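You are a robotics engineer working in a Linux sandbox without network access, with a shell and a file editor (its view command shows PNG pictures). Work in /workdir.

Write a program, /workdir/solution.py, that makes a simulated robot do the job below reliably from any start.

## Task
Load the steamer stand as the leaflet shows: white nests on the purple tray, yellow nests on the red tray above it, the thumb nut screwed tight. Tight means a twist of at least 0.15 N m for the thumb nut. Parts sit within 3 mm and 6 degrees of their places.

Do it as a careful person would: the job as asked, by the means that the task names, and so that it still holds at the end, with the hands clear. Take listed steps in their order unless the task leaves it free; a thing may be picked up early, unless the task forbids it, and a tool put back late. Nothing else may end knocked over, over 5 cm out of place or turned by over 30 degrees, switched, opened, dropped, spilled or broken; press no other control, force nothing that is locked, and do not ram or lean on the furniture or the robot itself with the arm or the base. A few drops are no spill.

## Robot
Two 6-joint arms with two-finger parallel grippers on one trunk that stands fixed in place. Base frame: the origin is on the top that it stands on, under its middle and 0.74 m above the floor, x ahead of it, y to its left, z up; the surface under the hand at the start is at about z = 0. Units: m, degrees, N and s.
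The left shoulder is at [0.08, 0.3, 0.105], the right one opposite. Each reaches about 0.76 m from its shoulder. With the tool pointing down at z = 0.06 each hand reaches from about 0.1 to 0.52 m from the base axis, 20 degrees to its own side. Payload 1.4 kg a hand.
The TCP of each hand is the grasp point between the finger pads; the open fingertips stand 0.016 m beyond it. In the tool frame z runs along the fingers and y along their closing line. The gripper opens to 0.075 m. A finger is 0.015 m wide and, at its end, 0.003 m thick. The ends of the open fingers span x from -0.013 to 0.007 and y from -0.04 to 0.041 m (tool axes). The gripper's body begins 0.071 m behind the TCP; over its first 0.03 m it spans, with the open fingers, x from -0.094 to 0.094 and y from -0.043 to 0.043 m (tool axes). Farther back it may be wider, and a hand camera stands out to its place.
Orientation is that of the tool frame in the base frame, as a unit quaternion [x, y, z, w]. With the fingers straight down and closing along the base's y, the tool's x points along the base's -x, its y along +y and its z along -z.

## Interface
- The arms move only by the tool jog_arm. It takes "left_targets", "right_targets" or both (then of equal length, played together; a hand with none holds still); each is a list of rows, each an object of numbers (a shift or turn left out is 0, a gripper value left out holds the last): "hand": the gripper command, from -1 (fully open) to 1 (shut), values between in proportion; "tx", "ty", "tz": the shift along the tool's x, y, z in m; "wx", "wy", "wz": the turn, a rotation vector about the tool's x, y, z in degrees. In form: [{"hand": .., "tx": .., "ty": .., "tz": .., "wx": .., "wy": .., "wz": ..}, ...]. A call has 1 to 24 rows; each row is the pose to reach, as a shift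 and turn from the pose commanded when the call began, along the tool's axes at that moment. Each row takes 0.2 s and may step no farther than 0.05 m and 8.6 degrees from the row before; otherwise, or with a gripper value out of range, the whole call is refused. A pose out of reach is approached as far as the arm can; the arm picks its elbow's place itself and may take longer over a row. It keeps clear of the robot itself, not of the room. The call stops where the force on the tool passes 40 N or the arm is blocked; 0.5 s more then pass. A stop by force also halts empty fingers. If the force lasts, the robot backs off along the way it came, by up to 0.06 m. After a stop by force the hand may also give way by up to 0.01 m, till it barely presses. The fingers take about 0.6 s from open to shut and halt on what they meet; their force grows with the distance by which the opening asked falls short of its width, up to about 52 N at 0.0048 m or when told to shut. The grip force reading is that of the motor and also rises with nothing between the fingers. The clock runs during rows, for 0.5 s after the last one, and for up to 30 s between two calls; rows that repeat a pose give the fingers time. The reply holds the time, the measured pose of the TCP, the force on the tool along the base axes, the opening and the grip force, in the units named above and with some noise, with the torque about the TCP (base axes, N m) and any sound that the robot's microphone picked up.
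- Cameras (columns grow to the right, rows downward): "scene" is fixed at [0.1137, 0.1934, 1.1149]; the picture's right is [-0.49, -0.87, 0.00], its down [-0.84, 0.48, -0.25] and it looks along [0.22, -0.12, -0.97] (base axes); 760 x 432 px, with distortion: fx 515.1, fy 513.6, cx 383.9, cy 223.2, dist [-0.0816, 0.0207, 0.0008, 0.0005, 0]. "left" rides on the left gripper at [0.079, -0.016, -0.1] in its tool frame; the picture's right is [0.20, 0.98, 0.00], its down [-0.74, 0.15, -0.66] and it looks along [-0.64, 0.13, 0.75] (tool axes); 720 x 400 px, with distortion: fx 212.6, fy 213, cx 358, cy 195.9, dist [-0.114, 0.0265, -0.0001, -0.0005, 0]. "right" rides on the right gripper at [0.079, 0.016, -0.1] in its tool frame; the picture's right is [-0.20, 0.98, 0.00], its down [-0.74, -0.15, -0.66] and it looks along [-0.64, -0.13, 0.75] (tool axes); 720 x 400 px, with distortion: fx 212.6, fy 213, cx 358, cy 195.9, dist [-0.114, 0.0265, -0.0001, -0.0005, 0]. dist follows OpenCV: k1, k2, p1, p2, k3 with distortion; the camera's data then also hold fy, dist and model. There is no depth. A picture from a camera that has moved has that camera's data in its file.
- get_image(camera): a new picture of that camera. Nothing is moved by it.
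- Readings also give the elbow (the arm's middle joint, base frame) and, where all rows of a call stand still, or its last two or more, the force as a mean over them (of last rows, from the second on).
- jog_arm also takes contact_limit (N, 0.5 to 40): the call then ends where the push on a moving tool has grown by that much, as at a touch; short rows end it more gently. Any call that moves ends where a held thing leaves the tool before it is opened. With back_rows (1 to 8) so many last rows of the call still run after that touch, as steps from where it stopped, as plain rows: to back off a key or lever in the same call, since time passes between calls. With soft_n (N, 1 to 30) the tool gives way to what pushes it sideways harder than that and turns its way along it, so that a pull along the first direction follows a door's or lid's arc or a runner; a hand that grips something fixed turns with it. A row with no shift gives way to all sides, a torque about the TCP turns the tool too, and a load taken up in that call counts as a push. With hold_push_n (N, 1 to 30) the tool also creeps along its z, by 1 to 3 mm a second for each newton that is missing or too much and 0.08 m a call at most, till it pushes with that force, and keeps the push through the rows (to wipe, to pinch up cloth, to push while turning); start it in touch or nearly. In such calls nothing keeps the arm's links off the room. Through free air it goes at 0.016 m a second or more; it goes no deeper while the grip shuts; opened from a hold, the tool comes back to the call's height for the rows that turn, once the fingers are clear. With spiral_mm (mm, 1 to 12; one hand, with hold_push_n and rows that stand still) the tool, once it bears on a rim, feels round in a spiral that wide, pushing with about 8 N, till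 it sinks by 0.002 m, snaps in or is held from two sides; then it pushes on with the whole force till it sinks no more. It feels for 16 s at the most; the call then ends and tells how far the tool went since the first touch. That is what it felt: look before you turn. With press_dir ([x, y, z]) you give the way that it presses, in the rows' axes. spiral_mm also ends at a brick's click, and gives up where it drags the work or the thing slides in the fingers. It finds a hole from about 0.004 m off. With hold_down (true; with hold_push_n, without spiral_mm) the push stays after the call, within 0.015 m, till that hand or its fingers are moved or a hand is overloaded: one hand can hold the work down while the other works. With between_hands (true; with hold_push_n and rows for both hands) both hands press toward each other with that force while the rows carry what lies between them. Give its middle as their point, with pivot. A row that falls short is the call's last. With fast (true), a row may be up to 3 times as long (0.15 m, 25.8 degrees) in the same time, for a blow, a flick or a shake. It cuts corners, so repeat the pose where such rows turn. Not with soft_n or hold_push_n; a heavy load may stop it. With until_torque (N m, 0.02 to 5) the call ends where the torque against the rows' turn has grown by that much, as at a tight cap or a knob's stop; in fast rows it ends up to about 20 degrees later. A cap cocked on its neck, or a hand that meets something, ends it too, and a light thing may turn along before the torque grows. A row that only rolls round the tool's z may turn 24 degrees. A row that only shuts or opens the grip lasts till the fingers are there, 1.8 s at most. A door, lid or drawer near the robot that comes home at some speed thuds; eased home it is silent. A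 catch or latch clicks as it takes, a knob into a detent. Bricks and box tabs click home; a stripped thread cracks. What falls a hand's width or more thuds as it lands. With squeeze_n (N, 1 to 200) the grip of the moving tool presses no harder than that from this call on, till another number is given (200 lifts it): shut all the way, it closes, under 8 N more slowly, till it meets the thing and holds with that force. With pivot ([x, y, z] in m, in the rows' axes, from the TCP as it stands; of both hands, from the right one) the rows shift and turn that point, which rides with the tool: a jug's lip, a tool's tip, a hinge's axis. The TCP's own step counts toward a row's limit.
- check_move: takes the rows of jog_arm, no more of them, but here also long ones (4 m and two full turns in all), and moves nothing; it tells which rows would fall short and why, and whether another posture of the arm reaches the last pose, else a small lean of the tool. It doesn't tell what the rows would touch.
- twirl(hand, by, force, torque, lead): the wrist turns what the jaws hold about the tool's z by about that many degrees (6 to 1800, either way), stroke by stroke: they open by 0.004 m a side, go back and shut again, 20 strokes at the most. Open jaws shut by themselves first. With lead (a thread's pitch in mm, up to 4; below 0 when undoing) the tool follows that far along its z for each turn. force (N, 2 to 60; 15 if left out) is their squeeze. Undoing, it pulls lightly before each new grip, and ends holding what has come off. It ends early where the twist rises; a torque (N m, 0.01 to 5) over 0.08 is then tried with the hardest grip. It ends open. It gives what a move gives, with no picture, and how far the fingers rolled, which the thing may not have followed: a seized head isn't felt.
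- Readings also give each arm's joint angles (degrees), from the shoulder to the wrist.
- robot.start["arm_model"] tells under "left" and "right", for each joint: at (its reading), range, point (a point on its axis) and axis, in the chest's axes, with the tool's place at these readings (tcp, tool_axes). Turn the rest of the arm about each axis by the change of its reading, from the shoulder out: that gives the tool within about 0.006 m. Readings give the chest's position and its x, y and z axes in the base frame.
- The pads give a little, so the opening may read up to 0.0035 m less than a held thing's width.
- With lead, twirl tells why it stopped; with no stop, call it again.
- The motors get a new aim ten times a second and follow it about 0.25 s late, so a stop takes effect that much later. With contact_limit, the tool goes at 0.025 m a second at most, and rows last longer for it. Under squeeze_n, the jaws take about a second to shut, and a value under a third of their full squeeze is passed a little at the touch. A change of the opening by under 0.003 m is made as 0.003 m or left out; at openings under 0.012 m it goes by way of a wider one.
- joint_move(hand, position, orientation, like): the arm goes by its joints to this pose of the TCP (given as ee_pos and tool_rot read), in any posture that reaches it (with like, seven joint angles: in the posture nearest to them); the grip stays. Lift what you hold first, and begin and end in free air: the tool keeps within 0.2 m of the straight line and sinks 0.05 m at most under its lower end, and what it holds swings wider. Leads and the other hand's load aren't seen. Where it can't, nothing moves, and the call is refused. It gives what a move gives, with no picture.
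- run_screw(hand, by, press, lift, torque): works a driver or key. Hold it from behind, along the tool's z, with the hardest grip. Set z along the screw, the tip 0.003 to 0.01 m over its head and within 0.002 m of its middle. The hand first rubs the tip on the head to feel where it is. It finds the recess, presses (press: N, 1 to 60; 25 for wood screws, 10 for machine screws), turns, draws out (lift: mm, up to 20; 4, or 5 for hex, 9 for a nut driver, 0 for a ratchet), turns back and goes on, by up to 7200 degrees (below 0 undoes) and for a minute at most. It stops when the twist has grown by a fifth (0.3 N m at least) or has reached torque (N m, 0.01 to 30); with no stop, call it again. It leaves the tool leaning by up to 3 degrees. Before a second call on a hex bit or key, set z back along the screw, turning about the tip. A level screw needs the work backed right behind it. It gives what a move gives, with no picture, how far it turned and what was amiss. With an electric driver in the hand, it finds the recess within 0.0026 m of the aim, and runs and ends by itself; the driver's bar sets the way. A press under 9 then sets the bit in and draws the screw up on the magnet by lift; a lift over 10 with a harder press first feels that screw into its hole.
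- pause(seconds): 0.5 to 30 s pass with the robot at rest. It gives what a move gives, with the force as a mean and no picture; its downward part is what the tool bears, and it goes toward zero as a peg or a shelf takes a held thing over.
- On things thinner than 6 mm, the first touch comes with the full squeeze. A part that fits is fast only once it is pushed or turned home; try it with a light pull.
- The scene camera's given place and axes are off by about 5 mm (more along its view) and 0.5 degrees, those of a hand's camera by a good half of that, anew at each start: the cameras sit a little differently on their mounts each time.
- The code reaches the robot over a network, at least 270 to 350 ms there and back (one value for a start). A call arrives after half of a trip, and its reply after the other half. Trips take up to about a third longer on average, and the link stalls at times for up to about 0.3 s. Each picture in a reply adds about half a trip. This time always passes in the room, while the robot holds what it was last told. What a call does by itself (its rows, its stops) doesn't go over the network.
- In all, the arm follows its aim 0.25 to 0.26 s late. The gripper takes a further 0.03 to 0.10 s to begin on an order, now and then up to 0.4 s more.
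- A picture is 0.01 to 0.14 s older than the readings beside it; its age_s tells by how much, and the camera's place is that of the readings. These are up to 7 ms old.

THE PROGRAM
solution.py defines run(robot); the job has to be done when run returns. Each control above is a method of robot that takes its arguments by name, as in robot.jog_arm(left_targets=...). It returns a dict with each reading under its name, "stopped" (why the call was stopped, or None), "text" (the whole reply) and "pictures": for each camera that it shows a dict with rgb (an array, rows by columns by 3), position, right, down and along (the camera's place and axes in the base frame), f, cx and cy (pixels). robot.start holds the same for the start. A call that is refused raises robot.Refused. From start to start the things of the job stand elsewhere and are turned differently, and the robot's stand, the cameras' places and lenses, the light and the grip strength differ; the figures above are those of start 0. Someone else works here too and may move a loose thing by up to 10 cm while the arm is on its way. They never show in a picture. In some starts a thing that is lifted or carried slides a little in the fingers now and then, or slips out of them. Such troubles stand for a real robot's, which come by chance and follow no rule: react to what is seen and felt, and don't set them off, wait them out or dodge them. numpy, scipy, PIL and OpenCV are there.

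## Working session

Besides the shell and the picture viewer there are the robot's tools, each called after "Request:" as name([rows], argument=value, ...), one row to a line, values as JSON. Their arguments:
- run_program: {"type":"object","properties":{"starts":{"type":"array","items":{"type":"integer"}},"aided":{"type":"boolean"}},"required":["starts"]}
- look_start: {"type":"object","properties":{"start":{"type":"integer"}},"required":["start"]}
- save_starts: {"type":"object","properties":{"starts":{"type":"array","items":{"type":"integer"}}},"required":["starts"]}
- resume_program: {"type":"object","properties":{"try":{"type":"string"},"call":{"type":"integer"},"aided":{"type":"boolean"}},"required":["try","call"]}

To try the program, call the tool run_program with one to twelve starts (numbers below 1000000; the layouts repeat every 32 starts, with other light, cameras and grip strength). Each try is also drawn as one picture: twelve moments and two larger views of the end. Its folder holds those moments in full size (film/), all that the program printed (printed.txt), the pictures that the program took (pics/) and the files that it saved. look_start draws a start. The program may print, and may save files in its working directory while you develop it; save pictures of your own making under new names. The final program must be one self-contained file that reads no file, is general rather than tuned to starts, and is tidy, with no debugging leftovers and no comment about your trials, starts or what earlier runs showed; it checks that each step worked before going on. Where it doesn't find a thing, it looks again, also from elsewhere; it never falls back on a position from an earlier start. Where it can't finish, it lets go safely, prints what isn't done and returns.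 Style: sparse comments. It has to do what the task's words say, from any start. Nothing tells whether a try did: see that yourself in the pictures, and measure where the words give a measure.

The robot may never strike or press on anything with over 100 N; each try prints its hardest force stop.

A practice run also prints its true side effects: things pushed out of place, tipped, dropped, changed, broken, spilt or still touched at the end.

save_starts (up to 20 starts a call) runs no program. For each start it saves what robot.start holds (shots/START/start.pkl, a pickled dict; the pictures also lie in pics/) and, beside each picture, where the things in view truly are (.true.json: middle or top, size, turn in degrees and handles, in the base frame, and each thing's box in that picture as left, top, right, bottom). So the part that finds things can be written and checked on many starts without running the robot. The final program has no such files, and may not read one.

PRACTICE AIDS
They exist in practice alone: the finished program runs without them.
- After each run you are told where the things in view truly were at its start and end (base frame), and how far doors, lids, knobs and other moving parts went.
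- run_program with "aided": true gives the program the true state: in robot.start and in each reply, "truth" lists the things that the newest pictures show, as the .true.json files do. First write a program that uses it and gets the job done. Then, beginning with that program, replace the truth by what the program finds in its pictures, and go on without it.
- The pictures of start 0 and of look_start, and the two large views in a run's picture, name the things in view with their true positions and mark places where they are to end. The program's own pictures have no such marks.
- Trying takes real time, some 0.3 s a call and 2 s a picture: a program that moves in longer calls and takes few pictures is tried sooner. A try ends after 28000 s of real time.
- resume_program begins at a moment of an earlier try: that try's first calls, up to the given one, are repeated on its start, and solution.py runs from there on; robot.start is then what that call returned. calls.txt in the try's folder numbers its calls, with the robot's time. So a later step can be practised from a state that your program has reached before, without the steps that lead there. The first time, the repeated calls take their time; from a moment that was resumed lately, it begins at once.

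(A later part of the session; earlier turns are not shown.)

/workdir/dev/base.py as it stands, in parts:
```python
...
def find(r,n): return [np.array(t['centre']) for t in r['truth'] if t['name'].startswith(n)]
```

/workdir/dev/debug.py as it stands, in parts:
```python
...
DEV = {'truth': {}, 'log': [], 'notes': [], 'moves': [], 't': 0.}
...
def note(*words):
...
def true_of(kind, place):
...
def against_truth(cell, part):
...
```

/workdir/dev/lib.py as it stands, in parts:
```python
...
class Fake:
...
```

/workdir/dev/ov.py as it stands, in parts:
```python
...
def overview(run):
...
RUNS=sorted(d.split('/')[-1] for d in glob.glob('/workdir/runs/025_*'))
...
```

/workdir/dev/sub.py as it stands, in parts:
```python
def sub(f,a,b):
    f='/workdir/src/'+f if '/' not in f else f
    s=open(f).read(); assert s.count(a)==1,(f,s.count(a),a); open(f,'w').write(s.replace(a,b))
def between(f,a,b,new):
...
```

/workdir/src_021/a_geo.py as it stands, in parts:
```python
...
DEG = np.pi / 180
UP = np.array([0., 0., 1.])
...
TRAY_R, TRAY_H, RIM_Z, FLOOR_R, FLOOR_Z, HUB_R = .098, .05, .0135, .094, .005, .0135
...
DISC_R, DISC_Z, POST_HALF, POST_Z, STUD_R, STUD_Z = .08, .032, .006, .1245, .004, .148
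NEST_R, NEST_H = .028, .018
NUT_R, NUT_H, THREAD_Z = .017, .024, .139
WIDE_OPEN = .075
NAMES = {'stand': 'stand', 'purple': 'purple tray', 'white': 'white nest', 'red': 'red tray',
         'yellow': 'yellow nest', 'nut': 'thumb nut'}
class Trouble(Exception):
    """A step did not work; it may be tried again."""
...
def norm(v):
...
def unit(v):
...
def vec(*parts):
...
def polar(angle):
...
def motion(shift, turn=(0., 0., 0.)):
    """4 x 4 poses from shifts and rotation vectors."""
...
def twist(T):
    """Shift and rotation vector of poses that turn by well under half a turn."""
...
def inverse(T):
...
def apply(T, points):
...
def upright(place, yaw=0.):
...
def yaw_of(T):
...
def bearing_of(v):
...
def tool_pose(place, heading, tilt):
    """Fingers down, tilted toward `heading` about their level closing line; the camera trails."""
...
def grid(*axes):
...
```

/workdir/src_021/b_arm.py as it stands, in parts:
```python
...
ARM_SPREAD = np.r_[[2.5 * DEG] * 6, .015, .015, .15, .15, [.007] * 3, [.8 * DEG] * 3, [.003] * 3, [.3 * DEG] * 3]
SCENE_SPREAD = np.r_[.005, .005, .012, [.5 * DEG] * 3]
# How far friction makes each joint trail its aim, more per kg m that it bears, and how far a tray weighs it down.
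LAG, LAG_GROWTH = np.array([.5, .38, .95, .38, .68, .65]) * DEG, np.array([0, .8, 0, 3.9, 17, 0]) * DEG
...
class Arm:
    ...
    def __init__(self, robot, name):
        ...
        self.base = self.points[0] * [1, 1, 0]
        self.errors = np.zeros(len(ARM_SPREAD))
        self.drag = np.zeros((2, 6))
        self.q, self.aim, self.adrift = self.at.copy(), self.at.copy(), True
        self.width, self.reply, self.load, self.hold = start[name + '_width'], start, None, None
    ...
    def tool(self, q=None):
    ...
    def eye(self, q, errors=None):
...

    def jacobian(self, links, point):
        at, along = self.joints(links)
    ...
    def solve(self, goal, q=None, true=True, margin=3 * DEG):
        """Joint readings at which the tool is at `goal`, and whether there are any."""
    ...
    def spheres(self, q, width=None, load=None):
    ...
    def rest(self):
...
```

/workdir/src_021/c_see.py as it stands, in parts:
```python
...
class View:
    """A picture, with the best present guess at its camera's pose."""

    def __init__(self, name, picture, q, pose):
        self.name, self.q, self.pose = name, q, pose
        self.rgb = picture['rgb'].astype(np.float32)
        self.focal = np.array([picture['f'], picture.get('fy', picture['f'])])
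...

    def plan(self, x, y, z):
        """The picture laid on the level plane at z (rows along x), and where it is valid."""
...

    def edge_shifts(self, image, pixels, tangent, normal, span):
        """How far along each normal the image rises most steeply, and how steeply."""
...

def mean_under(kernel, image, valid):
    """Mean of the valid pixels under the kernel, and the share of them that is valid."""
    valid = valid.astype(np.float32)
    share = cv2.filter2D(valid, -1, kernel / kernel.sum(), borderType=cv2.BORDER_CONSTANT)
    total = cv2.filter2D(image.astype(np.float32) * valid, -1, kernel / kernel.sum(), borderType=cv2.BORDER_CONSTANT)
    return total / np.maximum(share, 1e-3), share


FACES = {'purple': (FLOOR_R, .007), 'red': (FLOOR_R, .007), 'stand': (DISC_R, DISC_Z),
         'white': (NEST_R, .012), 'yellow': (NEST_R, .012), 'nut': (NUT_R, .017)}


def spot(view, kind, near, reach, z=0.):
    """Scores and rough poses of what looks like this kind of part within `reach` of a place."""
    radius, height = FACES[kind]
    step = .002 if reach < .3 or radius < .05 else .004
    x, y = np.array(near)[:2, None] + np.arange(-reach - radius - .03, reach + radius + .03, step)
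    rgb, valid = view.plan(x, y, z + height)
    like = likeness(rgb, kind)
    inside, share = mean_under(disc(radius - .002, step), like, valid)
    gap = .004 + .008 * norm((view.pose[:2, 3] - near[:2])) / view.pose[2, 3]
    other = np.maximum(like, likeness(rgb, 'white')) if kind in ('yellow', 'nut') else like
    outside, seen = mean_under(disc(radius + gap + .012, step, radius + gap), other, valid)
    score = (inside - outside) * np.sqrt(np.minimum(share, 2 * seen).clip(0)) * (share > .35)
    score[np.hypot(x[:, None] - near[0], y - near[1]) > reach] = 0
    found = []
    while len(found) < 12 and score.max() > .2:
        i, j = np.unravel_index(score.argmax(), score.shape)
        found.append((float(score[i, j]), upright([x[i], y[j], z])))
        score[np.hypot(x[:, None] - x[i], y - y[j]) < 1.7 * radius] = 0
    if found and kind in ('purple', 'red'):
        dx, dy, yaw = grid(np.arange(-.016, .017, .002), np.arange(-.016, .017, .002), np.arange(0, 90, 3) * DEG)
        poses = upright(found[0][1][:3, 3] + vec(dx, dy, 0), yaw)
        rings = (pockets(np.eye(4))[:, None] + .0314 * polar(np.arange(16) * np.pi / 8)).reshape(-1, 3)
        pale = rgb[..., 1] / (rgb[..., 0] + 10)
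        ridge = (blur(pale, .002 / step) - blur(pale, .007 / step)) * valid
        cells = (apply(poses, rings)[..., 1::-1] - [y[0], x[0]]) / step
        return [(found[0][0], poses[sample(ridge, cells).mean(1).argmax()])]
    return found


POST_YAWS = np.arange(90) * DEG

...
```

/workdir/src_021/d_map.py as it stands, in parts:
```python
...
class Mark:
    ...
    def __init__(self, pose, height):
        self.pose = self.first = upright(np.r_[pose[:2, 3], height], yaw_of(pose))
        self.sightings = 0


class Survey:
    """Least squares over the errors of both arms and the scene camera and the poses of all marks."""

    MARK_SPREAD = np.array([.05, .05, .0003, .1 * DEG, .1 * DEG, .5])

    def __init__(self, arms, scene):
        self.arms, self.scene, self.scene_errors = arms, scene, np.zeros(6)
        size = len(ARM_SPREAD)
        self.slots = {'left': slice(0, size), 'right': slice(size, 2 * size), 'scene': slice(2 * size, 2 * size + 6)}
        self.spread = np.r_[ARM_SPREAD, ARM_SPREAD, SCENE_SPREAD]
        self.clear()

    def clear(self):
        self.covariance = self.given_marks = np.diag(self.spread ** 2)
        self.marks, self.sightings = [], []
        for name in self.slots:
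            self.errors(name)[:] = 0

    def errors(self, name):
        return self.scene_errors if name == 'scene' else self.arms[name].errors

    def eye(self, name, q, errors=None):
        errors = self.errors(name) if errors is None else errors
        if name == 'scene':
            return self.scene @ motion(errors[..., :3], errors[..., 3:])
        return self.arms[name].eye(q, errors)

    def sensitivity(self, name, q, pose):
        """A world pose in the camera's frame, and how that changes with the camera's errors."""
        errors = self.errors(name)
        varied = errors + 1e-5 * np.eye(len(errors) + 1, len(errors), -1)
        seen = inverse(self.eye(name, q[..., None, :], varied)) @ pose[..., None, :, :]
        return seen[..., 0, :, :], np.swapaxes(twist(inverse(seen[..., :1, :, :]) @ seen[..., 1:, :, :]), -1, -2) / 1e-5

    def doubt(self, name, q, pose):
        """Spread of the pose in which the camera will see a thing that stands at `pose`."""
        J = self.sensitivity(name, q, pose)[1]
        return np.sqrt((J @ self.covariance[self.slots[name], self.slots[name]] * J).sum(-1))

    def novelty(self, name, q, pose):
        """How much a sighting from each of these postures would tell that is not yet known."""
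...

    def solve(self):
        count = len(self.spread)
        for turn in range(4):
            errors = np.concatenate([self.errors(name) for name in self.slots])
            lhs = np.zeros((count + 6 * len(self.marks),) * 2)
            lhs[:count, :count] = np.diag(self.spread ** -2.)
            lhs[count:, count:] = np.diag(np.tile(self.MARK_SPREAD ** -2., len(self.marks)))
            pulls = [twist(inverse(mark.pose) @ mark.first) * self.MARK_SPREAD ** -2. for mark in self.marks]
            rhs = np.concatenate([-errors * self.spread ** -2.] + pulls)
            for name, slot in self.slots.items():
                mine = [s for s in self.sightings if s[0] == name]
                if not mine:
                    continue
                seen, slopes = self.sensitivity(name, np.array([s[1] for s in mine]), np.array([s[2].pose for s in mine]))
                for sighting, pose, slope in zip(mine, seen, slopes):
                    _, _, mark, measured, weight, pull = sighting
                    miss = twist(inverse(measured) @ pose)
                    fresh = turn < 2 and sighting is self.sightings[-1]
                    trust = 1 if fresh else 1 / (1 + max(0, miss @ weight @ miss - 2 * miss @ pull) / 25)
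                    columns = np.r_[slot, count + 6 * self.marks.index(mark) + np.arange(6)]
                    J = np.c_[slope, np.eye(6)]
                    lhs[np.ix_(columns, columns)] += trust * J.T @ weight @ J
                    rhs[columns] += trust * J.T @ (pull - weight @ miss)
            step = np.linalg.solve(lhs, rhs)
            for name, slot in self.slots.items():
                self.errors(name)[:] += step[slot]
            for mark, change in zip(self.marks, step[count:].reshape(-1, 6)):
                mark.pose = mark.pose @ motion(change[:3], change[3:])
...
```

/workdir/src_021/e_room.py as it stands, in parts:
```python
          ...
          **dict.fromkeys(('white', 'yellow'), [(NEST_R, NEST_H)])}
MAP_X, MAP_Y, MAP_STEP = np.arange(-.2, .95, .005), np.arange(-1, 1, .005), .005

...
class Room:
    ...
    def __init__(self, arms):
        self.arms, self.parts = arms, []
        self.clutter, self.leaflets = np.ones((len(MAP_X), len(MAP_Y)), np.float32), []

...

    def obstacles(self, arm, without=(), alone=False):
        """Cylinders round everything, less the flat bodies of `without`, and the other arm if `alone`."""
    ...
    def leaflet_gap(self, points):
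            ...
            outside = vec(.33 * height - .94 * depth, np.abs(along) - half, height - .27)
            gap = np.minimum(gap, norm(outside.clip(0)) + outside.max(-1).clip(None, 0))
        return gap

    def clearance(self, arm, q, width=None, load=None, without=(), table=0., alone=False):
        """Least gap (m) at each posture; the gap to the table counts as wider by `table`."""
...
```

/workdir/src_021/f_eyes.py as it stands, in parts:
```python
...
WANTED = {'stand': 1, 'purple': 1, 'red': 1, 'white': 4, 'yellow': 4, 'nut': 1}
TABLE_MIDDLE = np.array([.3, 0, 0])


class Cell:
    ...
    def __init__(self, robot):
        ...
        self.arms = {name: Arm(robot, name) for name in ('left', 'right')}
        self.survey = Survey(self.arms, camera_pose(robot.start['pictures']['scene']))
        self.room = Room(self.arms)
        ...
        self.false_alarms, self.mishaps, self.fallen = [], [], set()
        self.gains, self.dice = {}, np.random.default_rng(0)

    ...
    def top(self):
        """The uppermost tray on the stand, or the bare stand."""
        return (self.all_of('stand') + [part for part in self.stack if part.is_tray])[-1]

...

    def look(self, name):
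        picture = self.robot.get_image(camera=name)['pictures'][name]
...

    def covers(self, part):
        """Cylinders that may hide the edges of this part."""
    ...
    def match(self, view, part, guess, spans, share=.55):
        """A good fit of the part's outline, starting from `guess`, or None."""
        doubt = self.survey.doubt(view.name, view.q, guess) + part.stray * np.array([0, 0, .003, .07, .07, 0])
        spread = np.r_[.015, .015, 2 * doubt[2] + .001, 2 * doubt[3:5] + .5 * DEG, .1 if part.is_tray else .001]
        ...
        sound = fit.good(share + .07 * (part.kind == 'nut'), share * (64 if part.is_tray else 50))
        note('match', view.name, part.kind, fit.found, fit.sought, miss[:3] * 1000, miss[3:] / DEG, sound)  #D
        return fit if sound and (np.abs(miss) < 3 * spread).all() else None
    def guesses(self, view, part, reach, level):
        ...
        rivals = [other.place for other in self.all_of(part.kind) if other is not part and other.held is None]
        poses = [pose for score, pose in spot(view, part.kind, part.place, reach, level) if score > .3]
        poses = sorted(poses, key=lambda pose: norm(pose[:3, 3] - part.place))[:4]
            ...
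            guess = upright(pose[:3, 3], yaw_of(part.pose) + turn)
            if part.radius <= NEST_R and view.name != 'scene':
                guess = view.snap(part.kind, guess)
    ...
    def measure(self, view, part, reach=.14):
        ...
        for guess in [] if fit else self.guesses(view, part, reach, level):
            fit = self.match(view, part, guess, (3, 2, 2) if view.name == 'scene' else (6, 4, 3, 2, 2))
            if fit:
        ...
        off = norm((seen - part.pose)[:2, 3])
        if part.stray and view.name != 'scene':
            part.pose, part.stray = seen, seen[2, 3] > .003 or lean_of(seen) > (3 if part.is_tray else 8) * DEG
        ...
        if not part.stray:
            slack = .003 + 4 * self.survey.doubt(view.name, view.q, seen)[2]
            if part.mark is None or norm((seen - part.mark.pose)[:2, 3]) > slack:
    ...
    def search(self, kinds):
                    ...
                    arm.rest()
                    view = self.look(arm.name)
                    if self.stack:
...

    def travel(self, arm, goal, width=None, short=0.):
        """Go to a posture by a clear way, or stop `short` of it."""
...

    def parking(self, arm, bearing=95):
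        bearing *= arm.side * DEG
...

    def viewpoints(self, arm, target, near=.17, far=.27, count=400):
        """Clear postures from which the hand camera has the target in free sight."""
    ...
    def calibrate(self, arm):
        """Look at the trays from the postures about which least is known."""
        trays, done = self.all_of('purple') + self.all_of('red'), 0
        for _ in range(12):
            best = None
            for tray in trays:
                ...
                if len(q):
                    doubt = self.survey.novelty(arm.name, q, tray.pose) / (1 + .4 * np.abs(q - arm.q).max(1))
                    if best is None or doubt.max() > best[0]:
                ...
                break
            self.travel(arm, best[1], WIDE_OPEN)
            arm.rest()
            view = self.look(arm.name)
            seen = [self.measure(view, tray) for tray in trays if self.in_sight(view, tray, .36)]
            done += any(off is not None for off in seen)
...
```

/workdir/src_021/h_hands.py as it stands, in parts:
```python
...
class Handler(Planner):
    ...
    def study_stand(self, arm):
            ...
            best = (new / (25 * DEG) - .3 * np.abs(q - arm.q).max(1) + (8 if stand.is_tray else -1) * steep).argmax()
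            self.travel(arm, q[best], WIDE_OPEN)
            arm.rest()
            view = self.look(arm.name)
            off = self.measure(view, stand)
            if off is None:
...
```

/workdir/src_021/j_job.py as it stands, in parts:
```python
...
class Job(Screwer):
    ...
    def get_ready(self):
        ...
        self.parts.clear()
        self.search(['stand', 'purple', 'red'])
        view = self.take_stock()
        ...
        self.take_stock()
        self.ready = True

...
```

View /workdir/dev/m1.png

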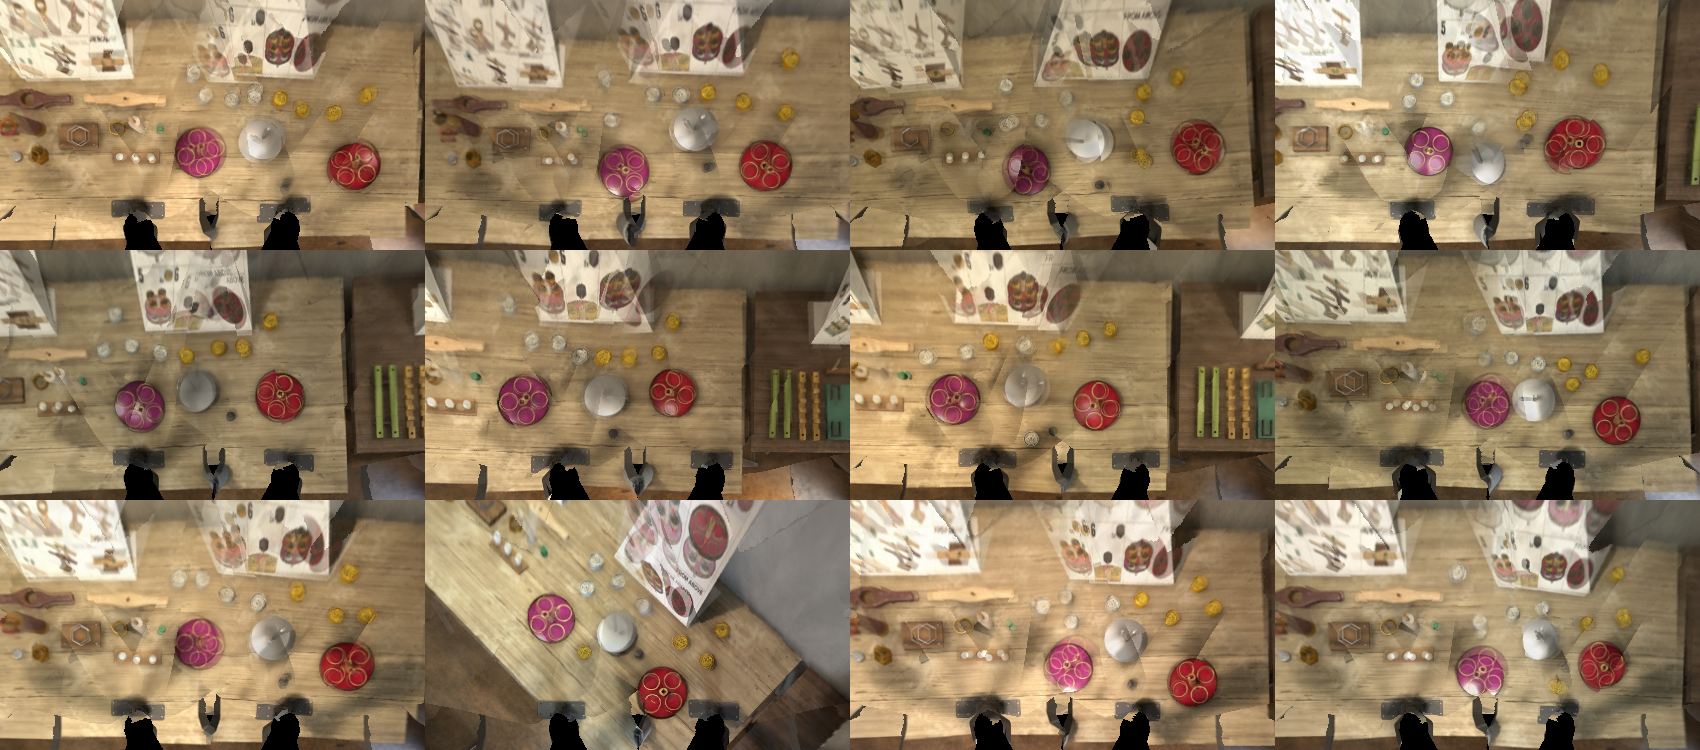

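```bash
cd /workdir && cat > dev/e1.py <<'E'
exec(open('/workdir/dev/sub.py').read())
sub('b_arm.py',"SCENE_SPREAD = np.r_[.005, .005, .012, [.5 * DEG] * 3]\n","")
between('d_map.py','class Survey:','    def solve(self):','''class Survey:
    """Least squares over the errors of both arms and the poses of all marks."""

    MARK_SPREAD = np.array([.05, .05, .0003, .1 * DEG, .1 * DEG, .5])

    def __init__(self, arms):
        self.slots = {arm: i * len(ARM_SPREAD) + np.arange(len(ARM_SPREAD)) for i, arm in enumerate(arms)}
        self.spread = np.tile(ARM_SPREAD, len(self.slots))
        self.clear()

    def clear(self):
        self.covariance = self.given_marks = np.diag(self.spread ** 2)
        self.marks, self.sightings = [], []
        for arm in self.slots:
            arm.errors[:] = 0

    def columns(self, arm, mark):
        return np.r_[self.slots[arm], len(self.spread) + 6 * self.marks.index(mark) + np.arange(6)]

    def doubt(self, view, pose, mark=None):
        """Spread of the pose in which the view shows a thing that stands at `pose`, or this mark."""
        J, columns = view.arm.sensitivity(view.q, pose)[1], self.slots[view.arm]
        if mark:
            J, columns = np.c_[J, np.eye(6)], self.columns(view.arm, mark)
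        return np.sqrt((J @ self.covariance[np.ix_(columns, columns)] * J).sum(-1))

    def novelty(self, arm, q, pose):
        """How much a sighting from each of these postures would tell that is not yet known."""
        J = arm.sensitivity(q, pose)[1] / np.repeat([.0005, .15 * DEG], 3)[:, None]
        known = self.given_marks[np.ix_(self.slots[arm], self.slots[arm])]
        return np.linalg.slogdet(np.eye(6) + J @ known @ np.swapaxes(J, -1, -2))[1]

    def misses(self):
        """How far aside of its mark each sighting points."""
        return np.array([norm(np.cross(unit(seen[:3, 3]), (inverse(arm.eye(q)) @ mark.pose)[:3, 3]))
                         for arm, q, mark, seen, _, _ in self.sightings])

    def add(self, view, mark, fit):
        sight = inverse(fit.pose)[:3, 3]
        coarse = max(1, (norm(sight) / .28) ** 3)
        noise = np.diag(np.r_[[.0002 ** 2] * 3, [(.08 * DEG) ** 2] * 3])
        noise[:3, :3] += .0003 ** 2 * np.outer(unit(sight), unit(sight))
        keep = np.linalg.inv(np.eye(6) + fit.lhs @ noise * coarse ** 2)
        self.sightings.append((view.arm, view.q, mark, fit.pose, keep @ fit.lhs, keep @ fit.rhs))
        if mark not in self.marks:
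            self.marks.append(mark)
        self.solve()
        view.pose = view.arm.eye(view.q)

''')
between('d_map.py','    def solve(self):',None,'''    def solve(self):
        count = len(self.spread)
        for turn in range(4):
            lhs = np.diag(np.r_[self.spread, np.tile(self.MARK_SPREAD, len(self.marks))] ** -2.)
            rhs = lhs @ np.concatenate([-arm.errors for arm in self.slots]
                                       + [twist(inverse(mark.pose) @ mark.first) for mark in self.marks])
            for arm in self.slots:
                mine = [s for s in self.sightings if s[0] is arm]
                if not mine:
                    continue
                seen, slopes = arm.sensitivity(np.array([s[1] for s in mine]), np.array([s[2].pose for s in mine]))
                for sighting, pose, slope in zip(mine, seen, slopes):
                    _, _, mark, measured, weight, pull = sighting
                    miss = twist(inverse(measured) @ pose)
                    fresh = turn < 2 and sighting is self.sightings[-1]
                    trust = 1 if fresh else 1 / (1 + max(0, miss @ weight @ miss - 2 * miss @ pull) / 25)
                    J, columns = np.c_[slope, np.eye(6)], self.columns(arm, mark)
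                    lhs[np.ix_(columns, columns)] += trust * J.T @ weight @ J
                    rhs[columns] += trust * J.T @ (pull - weight @ miss)
            step = np.linalg.solve(lhs, rhs)
            for arm, slot in self.slots.items():
                arm.errors += step[slot]
            for mark, change in zip(self.marks, step[count:].reshape(-1, 6)):
                mark.pose = mark.pose @ motion(change[:3], change[3:])
        self.covariance = np.linalg.inv(lhs)
        self.given_marks = np.linalg.inv(lhs[:count, :count])
''')
sub('d_map.py',"        self.sightings = 0\n","")
sub('b_arm.py','''    def jacobian(self, links, point):''','''    def sensitivity(self, q, pose):
        """A pose in the camera's frame, and how that changes with the arm's errors."""
        varied = self.errors + 1e-5 * np.eye(len(self.errors) + 1, len(self.errors), -1)
        seen = inverse(self.eye(q[..., None, :], varied)) @ pose[..., None, :, :]
        change = twist(inverse(seen[..., :1, :, :]) @ seen[..., 1:, :, :])
        return seen[..., 0, :, :], np.swapaxes(change, -1, -2) / 1e-5

    def jacobian(self, links, point):''')
# views
sub('c_see.py','''    """A picture, with the best present guess at its camera's pose."""

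    def __init__(self, name, picture, q, pose):
        self.name, self.q, self.pose = name, q, pose
''','''    """A hand's picture, with the best present guess at its camera's pose."""

    def __init__(self, arm, picture):
        self.arm, self.q, self.pose = arm, arm.q, arm.eye(arm.q)
''')
between('c_see.py','    def plan(self, x, y, z):','    def edge_shifts','''    def plan(self, cells, covers=()):
        """The colours at these points of a level plane, and how well each is seen."""
        pixels, rays = self.pixels(cells), self.pose[:3, 3] - cells
        weight = self.shows(pixels) * (rays[..., 2] / norm(rays) ** 2) ** 2
        weight[weight > 0] *= ~hidden(cells[weight > 0], self.pose[:3, 3], covers)
        return sample(self.rgb, pixels), weight

''')
between('c_see.py','def mean_under','POST_YAWS =','''def mean_under(kernel, image, valid):
    """Mean of the valid pixels under the kernel, and the share of them that is valid."""
    share, total = (cv2.filter2D(layer.astype(np.float32), -1, kernel / kernel.sum(), borderType=cv2.BORDER_CONSTANT)
                    for layer in (valid, image * valid))
    return total / np.maximum(share, 1e-3), share


def fused(views, cells, measure, covers=()):
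    """The mean over the views of some measures of colour at each cell, and where any view shows it."""
    total, weights = 0, 1e-9
    for view in views:
        rgb, weight = view.plan(cells, covers)
        total, weights = total + np.array(measure(rgb)) * weight, weights + weight
    return *(total / weights), weights > .02


def wood_gains(views):
    """Factors that bring a camera's colours to those in which the table has the colour WOOD."""
    cells = vec(np.arange(.1, .55, .005)[:, None], np.arange(-.55, .55, .005), 0)
    return WOOD / np.median(np.vstack([rgb[weight > .5] for rgb, weight in (view.plan(cells) for view in views)]), 0)


FACES = {'purple': (FLOOR_R, .007), 'red': (FLOOR_R, .007), 'stand': (DISC_R, DISC_Z),
         'white': (NEST_R, .012), 'yellow': (NEST_R, .012), 'nut': (NUT_R, .017)}


def spot(views, kind, near, reach, z=0., covers=()):
    """Scores and rough poses of what looks like this kind of part within `reach` of a place."""
    def measure(rgb):
        like = likeness(rgb, kind)
        other = np.maximum(like, likeness(rgb, 'white')) if kind in ('yellow', 'nut') else like
        return like, other, rgb[..., 1] / (rgb[..., 0] + 10)

    radius, height = FACES[kind]
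    step = .002 if reach < .3 else .003
    x, y = np.array(near)[:2, None] + np.arange(-reach - radius - .03, reach + radius + .03, step)
    x = x[(x > -.1) & (x < .9)]
    covers = [cylinder for cylinder in covers if cylinder[4] > z + height + .005]
    like, other, pale, valid = fused(views, vec(x[:, None], y, z + height), measure, covers)
    inside, share = mean_under(disc(radius - .002, step), like, valid)
    gap = .004 + .008 * min(min(norm(view.pose[:2, 3] - near[:2]) / view.pose[2, 3], 3 if len(views) == 1 else 1)
                            for view in views)
    outside, seen = mean_under(disc(radius + gap + .012, step, radius + gap), other, valid)
    score = (inside - outside) * np.sqrt(np.minimum(share, 2 * seen).clip(0)) * (share > .35)
    score[np.hypot(x[:, None] - near[0], y - near[1]) > reach] = 0
    found = []
    while len(found) < 12 and score.max() > .2:
        i, j = np.unravel_index(score.argmax(), score.shape)
        found.append((float(score[i, j]), upright([x[i], y[j], z])))
        score[np.hypot(x[:, None] - x[i], y - y[j]) < 1.7 * radius] = 0
    if found and kind in ('purple', 'red'):
        dx, dy, yaw = grid(np.arange(-.016, .017, .002), np.arange(-.016, .017, .002), np.arange(0, 90, 3) * DEG)
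        poses = upright(found[0][1][:3, 3] + vec(dx, dy, 0), yaw)
        rings = (pockets(np.eye(4))[:, None] + .0314 * polar(np.arange(16) * np.pi / 8)).reshape(-1, 3)
        ridge = mean_under(disc(.003, step), pale, valid)[0] - mean_under(disc(.012, step), pale, valid)[0]
        cells = (apply(poses, rings)[..., 1::-1] - [y[0], x[0]]) / step
        return [(found[0][0], poses[sample(ridge * valid, cells).mean(1).argmax()])]
    return found


''')
sub('c_see.py',"    gap = .004 + .008 * min(min(norm(view.pose[:2, 3] - near[:2]) / view.pose[2, 3], 3 if len(views) == 1 else 1)\n                            for view in views)\n",
 "    gap = .012 if len(views) > 1 else .004 + .008 * norm(views[0].pose[:2, 3] - near[:2]) / views[0].pose[2, 3]\n")
# room
between('e_room.py','        self.clutter, self.leaflets = np.ones','    def obstacles','''        self.clutter, self.leaflets, self.wall = np.ones((len(MAP_X), len(MAP_Y)), np.float32), [], 2.

    def chart(self, views):
        """Note what is neither table nor part: the wall, standing leaflets, and clutter of unknown height."""
        def measure(rgb):
            red, green, blue = np.moveaxis(blur(rgb, .8) + 2, -1, 0)
            odd = (np.abs(green / red - .85) > .1) | (np.abs(blue / red - .6) > .14) | (red < 50) | (red > 235)
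            return odd, (blue > .74 * red) & (blue > 135)

        cells = vec(MAP_X[:, None], MAP_Y, 0)
        covers = [(x, y, r + .02, 0, top) for part in self.parts for x, y, r, _, top in part.cylinders()]
        odd, paper, valid = fused(views, cells, measure, covers)
        self.clutter = signed_distance(opened(valid & (odd > .55), 3))
        wood = opened(valid & (odd < .5) & (np.abs(cells[..., 1]) < .8), 7)
        table = cv2.fillConvexPoly(np.zeros(wood.shape), cv2.convexHull(np.argwhere(wood)[:, ::-1].copy()), 1) > 0
        paper = opened(valid & (paper > .4) & table & (cells[..., 0] > .33), 3)
        count, labels = cv2.connectedComponents(cv2.morphologyEx(paper.astype(np.uint8), cv2.MORPH_CLOSE, np.ones((5, 5))))
        sheets = [cells[labels == i] for i in range(1, count) if (labels == i).sum() * MAP_STEP ** 2 > .008]
        middle = np.mean([part.place for part in self.parts] or [TABLE_MIDDLE], 0) * [.7, 1, 0]
        self.leaflets, yaws = [], np.arange(-60, 60, .5) * DEG
        for sheet in sorted(sheets, key=lambda sheet: norm(sheet - middle).min()):
            pose, half = front_edge(sheet - middle, yaws)
            self.leaflets.append((motion(middle) @ pose, half))
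            yaws = yaw_of(self.leaflets[0][0]) + np.arange(-8, 8, .5) * DEG
        if self.leaflets:
            self.wall = np.percentile(apply(inverse(self.leaflets[0][0]), cells[wood])[:, 0], 99.7)

''')
sub('e_room.py',"""            gap = np.minimum(gap, norm(outside.clip(0)) + outside.max(-1).clip(None, 0))
""","""            gap = np.minimum(gap, norm(outside.clip(0)) + outside.max(-1).clip(None, 0))
            if pose is self.leaflets[0][0]:
                gap = np.minimum(gap, self.wall - depth)
""")
sub('e_room.py',"MAP_X, MAP_Y, MAP_STEP =","TABLE_MIDDLE = np.array([.3, 0, 0])\nMAP_X, MAP_Y, MAP_STEP =")
# cell
sub('f_eyes.py',"TABLE_MIDDLE = np.array([.3, 0, 0])\n","""LARGE = ('stand', 'purple', 'red')
# Bearings and rolls of the raised hand at which its camera sees all of its side of the table.
LOOKOUTS = np.array([(75, 100), (30, 100), (-25, 100), (-55, -80), (-10, -80), (35, -80)]) * DEG
""")
sub('f_eyes.py',"Survey(self.arms, camera_pose(robot.start['pictures']['scene']))","Survey(self.arms.values())")
sub('f_eyes.py',"self.gains, self.dice = {}, np","self.dice = np")
sub('b_arm.py',"        self.errors = np.zeros(len(ARM_SPREAD))\n        self.drag = np.zeros((2, 6))\n","        self.errors, self.drag, self.gains = np.zeros(len(ARM_SPREAD)), np.zeros((2, 6)), np.ones(3, np.float32)\n")
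sub('c_see.py',"picture['rgb'].astype(np.float32)","picture['rgb'].astype(np.float32) * arm.gains")
between('f_eyes.py','    def look(self, name):','    def covers(','''    def look(self, arm):
        picture = self.robot.get_image(camera=arm.name)['pictures'][arm.name]
        arm.q = arm.solve(camera_pose(picture) @ inverse(arm.mount), arm.q, False, -DEG)[0]
        view = View(arm, picture)
        self.update()
        for each in self.arms.values():
            centres, radii = each.spheres(each.q)
            view.cover(centres, radii + (.001 if each is arm else .012))
            view.cover(each.base + vec(0, np.linspace(-.08, .08, 5), 0), [.05] * 5)
        view.cover(vec(0, 0, np.linspace(0, .3, 9)), [.05] * 9)
        return view

    def look_from(self, arm, q):
        self.travel(arm, q, WIDE_OPEN)
        arm.rest()
        return self.look(arm)

    def look_round(self):
        """Pictures of the whole table, from high up."""
        views = []
        for arm in self.arms.values():
            self.park(self.other(arm))
            postures = [self.raised_posture(arm, *lookout) for lookout in arm.side * LOOKOUTS]
            gaps = self.room.clearance(arm, np.array(postures), WIDE_OPEN)
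            mine = [self.look_from(arm, q) for q, gap in zip(postures, gaps) if gap > min(.02, .9 * gaps.max())]
            change = wood_gains(mine)
            arm.gains *= change
            for view in mine:
                view.rgb *= change
            views += mine
        return views

''')
sub('f_eyes.py',"self.survey.doubt(view.name, view.q, guess)","self.survey.doubt(view, guess)")
sub('f_eyes.py',"note('match', view.name,","note('match', view.arm.name,")
sub('f_eyes.py',"spot(view, part.kind, part.place, reach, level)","spot([view], part.kind, part.place, reach, level)")
sub('f_eyes.py',"NEST_R and view.name != 'scene':","NEST_R:")
sub('f_eyes.py',"(3, 2, 2) if view.name == 'scene' else (6, 4, 3, 2, 2)","(6, 4, 3, 2, 2)")
sub('f_eyes.py',"if part.stray and view.name != 'scene':","if part.stray:")
between('f_eyes.py',"            slack = .003 +","    def travel(",'''            slack = part.mark and .003 + 3 * norm(self.survey.doubt(view, seen, part.mark)[:2])
            if part.mark is None or norm((seen - part.mark.pose)[:2, 3]) > slack * max(1, norm(fit.pose[:3, 3]) / .25):
                part.mark = Mark(seen, level)
            self.survey.add(view, part.mark, fit)
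        self.update()
        note('measured', view.arm.name, part.kind, 'off %.1f' % (off * 1000), 'from %.2f' % norm(fit.pose[:3, 3]), 'mark', part.mark and self.survey.marks.index(part.mark), against_truth(self, part))  #D
        return off

    def missing(self, kinds=WANTED):
        return [kind for kind in kinds if len(self.all_of(kind)) < WANTED[kind]]

    def is_free(self, part):
        """Whether a part can lie there: within reach, and clear of the others unless one has fallen."""
        reach = min(norm(part.place - arm.base) for arm in self.arms.values())
        return .06 < reach < .7 and part.place[0] > .03 and all(
            norm((part.place - other.place)[:2]) > other.radius + part.radius - .012 for other in self.parts
            if not {part.kind, other.kind} & self.fallen or part.kind == other.kind or other.seat)

    def worth(self, kind, score, place):
        """A find counts for less where a closer look has failed, and far from the stand, where other work lies."""
        failed = sum(kind == k and norm(place - p) < .03 for k, p in self.false_alarms)
        far = max([norm(place - stand.place) - (.3 if kind == 'nut' else .45) for stand in self.all_of('stand')] + [0])
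        return score - .2 * failed - min(.4, 1.5 * far)

    def scan(self, views, kinds=WANTED):
        """Add the likeliest finds in these views for the parts that are still missing."""
        for kind in self.missing(kinds):
            covers = [cylinder for part in self.parts for cylinder in part.cylinders()]
            finds = [(self.worth(kind, score, pose[:3, 3]), Part(kind, pose))
                     for score, pose in spot(views, kind, TABLE_MIDDLE, .8, 0., covers)]
            if self.stack and kind in self.fallen & {'white', 'yellow'}:
                top = self.top().place
                finds += [(score, Part(kind, pose)) for score, pose in spot(views, kind, top, TRAY_R, top[2] + .007)]
            for score, part in sorted(finds, key=lambda find: -find[0]):
                if part.place[2]:
                    free = all(norm((part.place - nest.place)[:2]) > NEST_R for nest in self.all_of(kind))
                else:
                    free = self.is_free(part)
                note('find', kind, '%.2f' % score, free, against_truth(self, part))  #D
                if free and score > {'stand': .5, 'purple': .25, 'red': .25}.get(kind, .35) and self.missing([kind]):
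                    part.stray = kind in self.fallen
                    self.parts.append(part)

    def take_stock(self):
        """Find everything anew that is not on the stand."""
        views = self.look_round()
        before = [part for part in self.parts if not part.seat and part.kind not in LARGE]
        self.parts[:] = [part for part in self.parts if part not in before]
        for _ in range(2):
            self.scan(views, LARGE)
            large = self.loose('purple') + self.loose('red') + [self.top()] * bool(self.all_of('stand'))
            sights = [(norm(part.place - view.pose[:3, 3]) + (part.kind == 'stand'), view, part) for view in views for part in large]
            seen = set()
            for _, view, part in sorted(sights, key=lambda sight: sight[0]):
                view.pose = view.arm.eye(view.q)
                if not part.stray and self.in_sight(view, part, .55) and self.measure(view, part) is not None:
                    seen.add(part)
            for view in views:
                view.pose = view.arm.eye(view.q)
            unseen = [part for part in large if part not in seen and not part.seat and part.mark]
            self.parts[:] = [part for part in self.parts if part not in unseen]
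            if not unseen:
                break
        self.scan(views)
        self.parts += [part for part in before if self.missing([part.kind]) and self.is_free(part)]
        self.room.chart(views)
        sides = [part.place[1] + way * part.radius for part in self.parts for way in (-1, 1)] + self.span
        self.span = [min(sides), max(sides)]

    def search(self, kinds):
        """Look for what is missing of these kinds, from high up and then from closer by."""
        if self.missing(kinds):
            self.take_stock()
        for arm in self.arms.values():
            for bearing, reach in itertools.product((-45, 0, 45, -85), (.42, .2)):
                if not self.missing(kinds):
                    return
                self.park(self.other(arm))
                q = self.viewpoints(arm, arm.base + reach * polar(arm.side * bearing * DEG), .25, .35)
                if len(q):
                    self.scan([self.look_from(arm, q[np.abs(q - arm.q).max(1).argmin()])], kinds)
        if self.missing(kinds):
            self.false_alarms.clear()
            raise Trouble(f'the {NAMES[self.missing(kinds)[0]]} is not to be found')

''')
sub('f_eyes.py',"""        return (self.all_of('stand') + [part""","""        return (self.all_of('stand') + [part""")
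between('f_eyes.py',"    def parking(","    def viewpoints(",'''    def raised_posture(self, arm, bearing, roll=0.):
        pose = tool_pose(arm.base + .26 * polar(bearing) + .27 * UP, bearing, 30 * DEG)
        return arm.solve(pose @ upright(np.zeros(3), roll))[0]

    def park(self, arm):
        q = self.raised_posture(arm, arm.side * 95 * DEG)
        if np.abs(q - arm.q).max() > 4 * DEG:
            self.travel(arm, q, WIDE_OPEN)

    def rise(self):
        """Take both hands straight up from where they start."""
        for arm in self.arms.values():
            arm.find_aim()
            place = arm.tool()[:3, 3]
            out = unit(place * [1, 1, 0] - arm.base)
            arm.glide(tool_pose(place * [1, 1, 0] + .02 * out + .25 * UP, bearing_of(out), 28 * DEG), .12, WIDE_OPEN)
            arm.follow(np.linspace(arm.q, self.raised_posture(arm, arm.side * 95 * DEG), 60), .22)

''')
sub('f_eyes.py',"self.survey.novelty(arm.name, q, tray.pose)","self.survey.novelty(arm, q, tray.pose)")
sub('f_eyes.py',"""            self.travel(arm, best[1], WIDE_OPEN)
            arm.rest()
            view = self.look(arm.name)
""","""            view = self.look_from(arm, best[1])
""")
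sub('f_eyes.py',"""        trays, done = self.all_of('purple') + self.all_of('red'), 0
""","""        trays, done = self.all_of('purple') + self.all_of('red'), 0
        self.park(self.other(arm))
""")
sub('h_hands.py',"""            self.travel(arm, q[best], WIDE_OPEN)
            arm.rest()
            view = self.look(arm.name)
""","""            view = self.look_from(arm, q[best])
""")
between('j_job.py',"        self.search(['stand', 'purple', 'red'])","        self.ready = True","""        self.search(LARGE)
        for arm in self.arms.values():
            self.calibrate(arm)
        self.take_stock()
        note('misses', len(self.survey.marks), (self.survey.misses() * 1000).round(1))  #D
        if len(self.survey.marks) > len(LARGE) or np.sort(self.survey.misses())[-2] > .005:
            raise Moved('something has moved while the arms were calibrated')
""")
import re
for f in ('h_hands.py','i_nut.py','j_job.py'):
    p='/workdir/src/'+f; s=open(p).read().replace('self.look(arm.name)','self.look(arm)'); open(p,'w').write(s)
E
python dev/e1.py && grep -n "view.name\|'scene'\|parking\|\.sightings" src/*.py | grep -v d_map
cat > dev/a6.py <<'E'
__name__='x'; exec(open('/workdir/dev/ov.py').read())
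def stock(run):
    start,P,T=overview(run); c=Job(Fake(start)); DEV['truth']['now']=T; DEV['notes'].clear()
    for a in c.arms.values(): a.q=c.raised_posture(a,a.side*95*DEG); a.width=.075
    it=iter(P)
    def look_from(arm,q):
        n,p=next(it); c.robot.get_image=lambda camera:{'pictures':{camera:p}}; arm.q=q
        return c.look(arm)
    def park(a): a.q=c.raised_posture(a,a.side*95*DEG)
    c.look_from,c.park=look_from,park
    old=c.room.chart; keep=[]
    c.room.chart=lambda views:(keep.extend(views),old(views))
    t0=time.time(); c.take_stock()
    return c,keep,T,time.time()-t0
def picture(c,V):
    cells=vec(MAP_X[:,None],MAP_Y,0)
    *rgb,valid=fused(V,cells,lambda rgb:np.moveaxis(rgb,-1,0)); im=np.stack(rgb[::-1],-1).clip(0,255).astype(np.uint8)
    im=cv2.resize(im,None,fx=2,fy=2)
    for m,col in ((c.room.clutter<0,(255,0,0)),(c.room.leaflet_gap(cells)<0,(0,0,255))):
        cs,_=cv2.findContours(cv2.resize(m.astype(np.uint8),None,fx=2,fy=2),cv2.RETR_LIST,cv2.CHAIN_APPROX_NONE); cv2.drawContours(im,cs,-1,col,1)
    for p in c.parts: cv2.circle(im,(int((p.place[1]-MAP_Y[0])*400),int((p.place[0]-MAP_X[0])*400)),int(p.radius*400)+3,(0,255,0),1)
    return cv2.rotate(im,cv2.ROTATE_180)
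if sys.argv[0].endswith('a6.py'):
  ims=[]
  for run in (['025_start'+a for a in sys.argv[1:]] or RUNS):
    c,V,T,dt=stock(run)
    if len(sys.argv)==2: print('\n'.join(n[9:150] for n in DEV['notes']))
    E=[norm(p.place[:2]-true_of(p.kind,p.place)['centre'][:2])*1000 for p in c.parts]
    print(run[9:],'%.0fs'%dt,'missing',c.missing(),'err',' '.join('%s%.0f'%(p.kind[0],e) for p,e in zip(c.parts,E)),'marks',len(c.survey.marks),'sightings',[sum(s[0] is a for s in c.survey.sightings) for a in c.arms.values()],'miss %.1f'%(c.survey.misses().max()*1000),'wall %.2f'%c.room.wall,[(p[:2,3].round(2).tolist(),round(float(yaw_of(p))/DEG),round(float(h),2)) for p,h in c.room.leaflets])
    ims.append(picture(c,V))
  sheet(ims,cols=3,size=(600,345))
E
python dev/a6.py 4
```

```text
 find stand 0.94 True TRUE [0.361, 0.082, 0.074] err [-5.  4.  0.] yaw 138/0 tilt 0
 find stand 0.42 False TRUE [0.361, 0.082, 0.074] err [538. 214.   0.] yaw 138/0 tilt 0
 find stand 0.33 False TRUE [0.361, 0.082, 0.074] err [-404.   40.    0.] yaw 138/0 tilt 0
 find stand 0.29 True TRUE [0.361, 0.082, 0.074] err [ 106. -158.    0.] yaw 138/0 tilt 0
 find stand 0.28 True TRUE [0.361, 0.082, 0.074] err [ 133. -332.    0.] yaw 138/0 tilt 0
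 find stand 0.24 True TRUE [0.361, 0.082, 0.074] err [-137. -863.    0.] yaw 138/0 tilt 0
 find stand 0.23 True TRUE [0.361, 0.082, 0.074] err [379. 334.   0.] yaw 138/0 tilt 0
 find stand 0.22 False TRUE [0.361, 0.082, 0.074] err [-380. -815.    0.] yaw 138/0 tilt 0
 find stand 0.22 True TRUE [0.361, 0.082, 0.074] err [ 289. -179.    0.] yaw 138/0 tilt 0
 find stand 0.22 True TRUE [0.361, 0.082, 0.074] err [ -17. -725.    0.] yaw 138/0 tilt 0
 find stand 0.21 True TRUE [0.361, 0.082, 0.074] err [  88. -617.    0.] yaw 138/0 tilt 0
 find stand 0.21 True TRUE [0.361, 0.082, 0.074] err [ 244. -470.    0.] yaw 138/0 tilt 0
 find purple 0.48 True TRUE [0.425, 0.348, 0.025] err [-5. -5.  0.] yaw 25/24 tilt 0
 find red 0.69 True TRUE [0.13, -0.098, 0.025] err [ 1. -3. -0.] yaw -44/48 tilt 0
 match right red 260 263 [ 0.31 -0.04  2.65] [ 0.24 -0.63 -0.09] True
 measured right red off 0.3 from 0.36 mark 0 TRUE [0.13, -0.098, 0.025] err [ 0.48 -5.99  0.  ] yaw -44/48 tilt 0
 match left purple 264 290 [ 4.22  1.85 -7.53] [0.07 1.   0.74] True
 measured left purple off 3.6 from 0.43 mark 1 TRUE [0.425, 0.348, 0.025] err [ 0.16  0.42 -0.  ] yaw 25/25 tilt 0
 match right red 239 253 [-2.62 -2.44  2.34] [-0.68  0.68  0.06] True
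 measured right red off 3.6 from 0.43 mark 0 TRUE [0.13, -0.098, 0.025] err [-0.74 -4.22  0.  ] yaw -44/47 tilt 0
 match left purple 214 254 [ 2.27 -5.54  2.33] [ 0.04  0.45 -0.39] True
 measured left purple off 6.0 from 0.44 mark 1 TRUE [0.425, 0.348, 0.025] err [ 5.86 -2.11 -0.  ] yaw 25/24 tilt 0
 match right red 209 225 [-7.42  1.54 -1.39] [-0.16  1.01  0.14] True
 measured right red off 7.6 from 0.52 mark 0 TRUE [0.13, -0.098, 0.025] err [-3.58 -1.52  0.  ] yaw -44/46 tilt 0
 match left stand 80 80 [-0.54  1.76  3.84] [ 0.55 -0.33 -0.  ] True
 measured left stand off 8.6 from 0.41 mark 2 TRUE [0.361, 0.082, 0.074] err [ 0.92 -3.33  0.03] yaw 138/-0 tilt 0
 match left stand 77 77 [-0.62 -2.38 -0.37] [-0.25  0.27  0.  ] True
 measured left stand off 2.5 from 0.43 mark 2 TRUE [0.361, 0.082, 0.074] err [ 5.51 -7.14  0.02] yaw 138/-0 tilt 0
 match right stand 85 85 [-8.28  5.88  0.44] [0.68 0.05 0.  ] True
 measured right stand off 10.2 from 0.45 mark 2 TRUE [0.361, 0.082, 0.074] err [ 4.2  -6.88  0.01] yaw 138/-0 tilt 0
 match right stand 86 86 [0.64 0.13 0.26] [ 0.17 -0.69 -0.  ] True
 measured right stand off 0.7 from 0.51 mark 2 TRUE [0.361, 0.082, 0.074] err [ 4.24 -6.8   0.  ] yaw 138/-0 tilt 0
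 find white 0.95 True TRUE [0.547, 0.203, 0.009] err [ 5. -8.  0.] yaw 99/0 tilt 0
 find white 0.91 True TRUE [0.467, -0.039, 0.009] err [-2. -9.  0.] yaw 5/0 tilt 0
 find white 0.89 True TRUE [0.657, 0.167, 0.009] err [  3. -11.   0.] yaw -171/0 tilt 0
 find white 0.88 True TRUE [0.572, 0.079, 0.009] err [  1. -13.   0.] yaw 75/0 tilt 0
 find white 0.57 True TRUE [0.467, -0.039, 0.009] err [ -56. -165.    0.] yaw 5/0 tilt 0
 find white 0.48 False TRUE [0.467, -0.039, 0.009] err [-482.    3.    0.] yaw 5/0 tilt 0
 find white 0.47 True TRUE [0.467, -0.039, 0.009] err [ 25. -90.   0.] yaw 5/0 tilt 0
 find white 0.46 True TRUE [0.572, 0.079, 0.009] err [112. -28.   0.] yaw 75/0 tilt 0
 find white 0.43 False TRUE [0.467, -0.039, 0.009] err [-500.  156.    0.] yaw 5/0 tilt 0
 find white 0.39 True TRUE [0.467, -0.039, 0.009] err [ 64. -54.   0.] yaw 5/0 tilt 0
 find white 0.34 False TRUE [0.657, 0.167, 0.009] err [111. 259.   0.] yaw -171/0 tilt 0
 find white 0.25 False TRUE [0.657, 0.167, 0.009] err [108. 400.   0.] yaw -171/0 tilt 0
 find yellow 0.98 True TRUE [0.252, -0.275, 0.009] err [-3. -4.  0.] yaw -136/0 tilt 0
 find yellow 0.96 True TRUE [0.326, -0.178, 0.009] err [ 1. -5.  0.] yaw 127/0 tilt 0
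 find yellow 0.96 True TRUE [0.29, 0.211, 0.009] err [ 7. -4.  0.] yaw -104/0 tilt 0
 find yellow 0.87 True TRUE [0.372, -0.334, 0.009] err [-3. -8.  0.] yaw -68/0 tilt 0
 find nut 0.77 True TRUE [0.28, -0.011, 0.012] err [-2. -8.  0.] yaw -95/0 tilt 0
 find nut 0.46 False TRUE [0.28, -0.011, 0.012] err [-290.  -38.    0.] yaw -95/0 tilt 0
 find nut 0.44 False TRUE [0.28, -0.011, 0.012] err [58. 10.  0.] yaw -95/0 tilt 0
 find nut 0.42 False TRUE [0.28, -0.011, 0.012] err [-338.   13.    0.] yaw -95/0 tilt 0
 find nut 0.34 False TRUE [0.28, -0.011, 0.012] err [-311.  136.    0.] yaw -95/0 tilt 0
 find nut 0.30 False TRUE [0.28, -0.011, 0.012] err [-311.  -14.    0.] yaw -95/0 tilt 0
 find nut 0.25 False TRUE [0.28, -0.011, 0.012] err [-299. -326.    0.] yaw -95/0 tilt 0
 find nut 0.23 False TRUE [0.28, -0.011, 0.012] err [-341.  202.    0.] yaw -95/0 tilt 0
 find nut 0.17 False TRUE [0.28, -0.011, 0.012] err [-329. -323.    0.] yaw -95/0 tilt 0
 find nut 0.16 True TRUE [0.28, -0.011, 0.012] err [-107. -596.    0.] yaw -95/0 tilt 0
 find nut 0.07 False TRUE [0.28, -0.011, 0.012] err [-266.  634.    0.] yaw -95/0 tilt 0
 find nut 0.04 False TRUE [0.28, -0.011, 0.012] err [-326.  640.    0.] yaw -95/0 tilt 0
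4 8s missing [] err s8 p11 r3 w9 w9 w11 w13 y5 y5 y8 y9 n8 marks 3 sightings [4, 5] miss 0.3 wall 0.24 [([0.54, -0.05], -47, 0.22)]
```

```bash
cd /workdir && python dev/a6.py
```

```text
10 8s missing [] err s3 p3 r5 w3 w4 w2 w3 y3 y1 y1 y1 n3 marks 3 sightings [2, 8] miss 1.1 wall 0.38 [([0.63, -0.12], -23, 0.16), ([0.56, 0.71], -16, 0.06)]
110 8s missing [] err s6 p8 r11 w9 w12 w13 w16 y11 y14 y18 y9 n4 marks 3 sightings [2, 6] miss 0.7 wall 0.21 [([0.58, -0.3], -2, 0.14), ([0.58, 0.52], 0, 0.22)]
112 8s missing [] err s2 p7 r17 w7 w3 w6 w3 y9 y9 y8 y8 n4 marks 3 sightings [5, 3] miss 1.2 wall 0.25 [([0.56, -0.14], -4, 0.22), ([0.59, 0.59], -1, 0.18)]
120 8s missing [] err s9 p10 r21 w13 w17 w19 w18 y18 y22 y26 y29 n15 marks 3 sightings [6, 6] miss 0.7 wall 0.22 [([0.58, -0.04], -1, 0.21), ([0.59, 0.63], -3, 0.14)]
147 8s missing [] err s2 p3 r2 w4 w1 w5 w3 y1 y4 y4 y1 n3 marks 3 sightings [6, 6] miss 1.0 wall 0.22 [([0.58, 0.05], 0, 0.21), ([0.65, 0.05], 7, 0.1), ([0.57, 0.7], 0, 0.09)]
150 9s missing [] err s6 p12 r3 w12 w11 w9 w17 y6 y8 y9 y11 n5 marks 3 sightings [10, 3] miss 1.8 wall 0.22 [([0.57, 0.19], 2, 0.21)]
153 8s missing [] err s7 p11 r4 w14 w4 w10 w6 y4 y3 y6 y2 n6 marks 3 sightings [7, 3] miss 0.4 wall 0.36 [([0.57, 0.23], -1, 0.22)]
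23 8s missing [] err s4 p3 r11 w6 w9 w10 w5 y9 y12 y8 y14 n5 marks 3 sightings [2, 9] miss 1.2 wall 0.22 [([0.58, -0.25], 3, 0.22), ([0.55, 0.54], 2, 0.22)]
28 9s missing [] err s7 p4 r7 w7 w7 w6 w7 y8 y5 y8 y7 n6 marks 3 sightings [2, 9] miss 2.0 wall 0.44 [([0.65, -0.14], -34, 0.16), ([0.57, 0.73], -27, 0.05)]
4 8s missing [] err s8 p11 r3 w9 w9 w11 w13 y5 y5 y8 y9 n8 marks 3 sightings [4, 5] miss 0.3 wall 0.24 [([0.54, -0.05], -47, 0.22)]
5 8s missing [] err s4 p4 r9 w12 w11 w8 w12 y12 y9 y9 y16 n3 marks 3 sightings [2, 8] miss 1.4 wall 0.34 [([0.59, -0.32], 0, 0.13), ([0.55, 0.55], 1, 0.22)]
6 8s missing [] err s15 p10 r16 w18 w14 w11 w13 y17 y13 y16 y14 n14 marks 3 sightings [2, 7] miss 1.6 wall 0.26 [([0.58, -0.31], -4, 0.11), ([0.67, -0.17], 3, 0.11), ([0.55, 0.55], 1, 0.22)]
```

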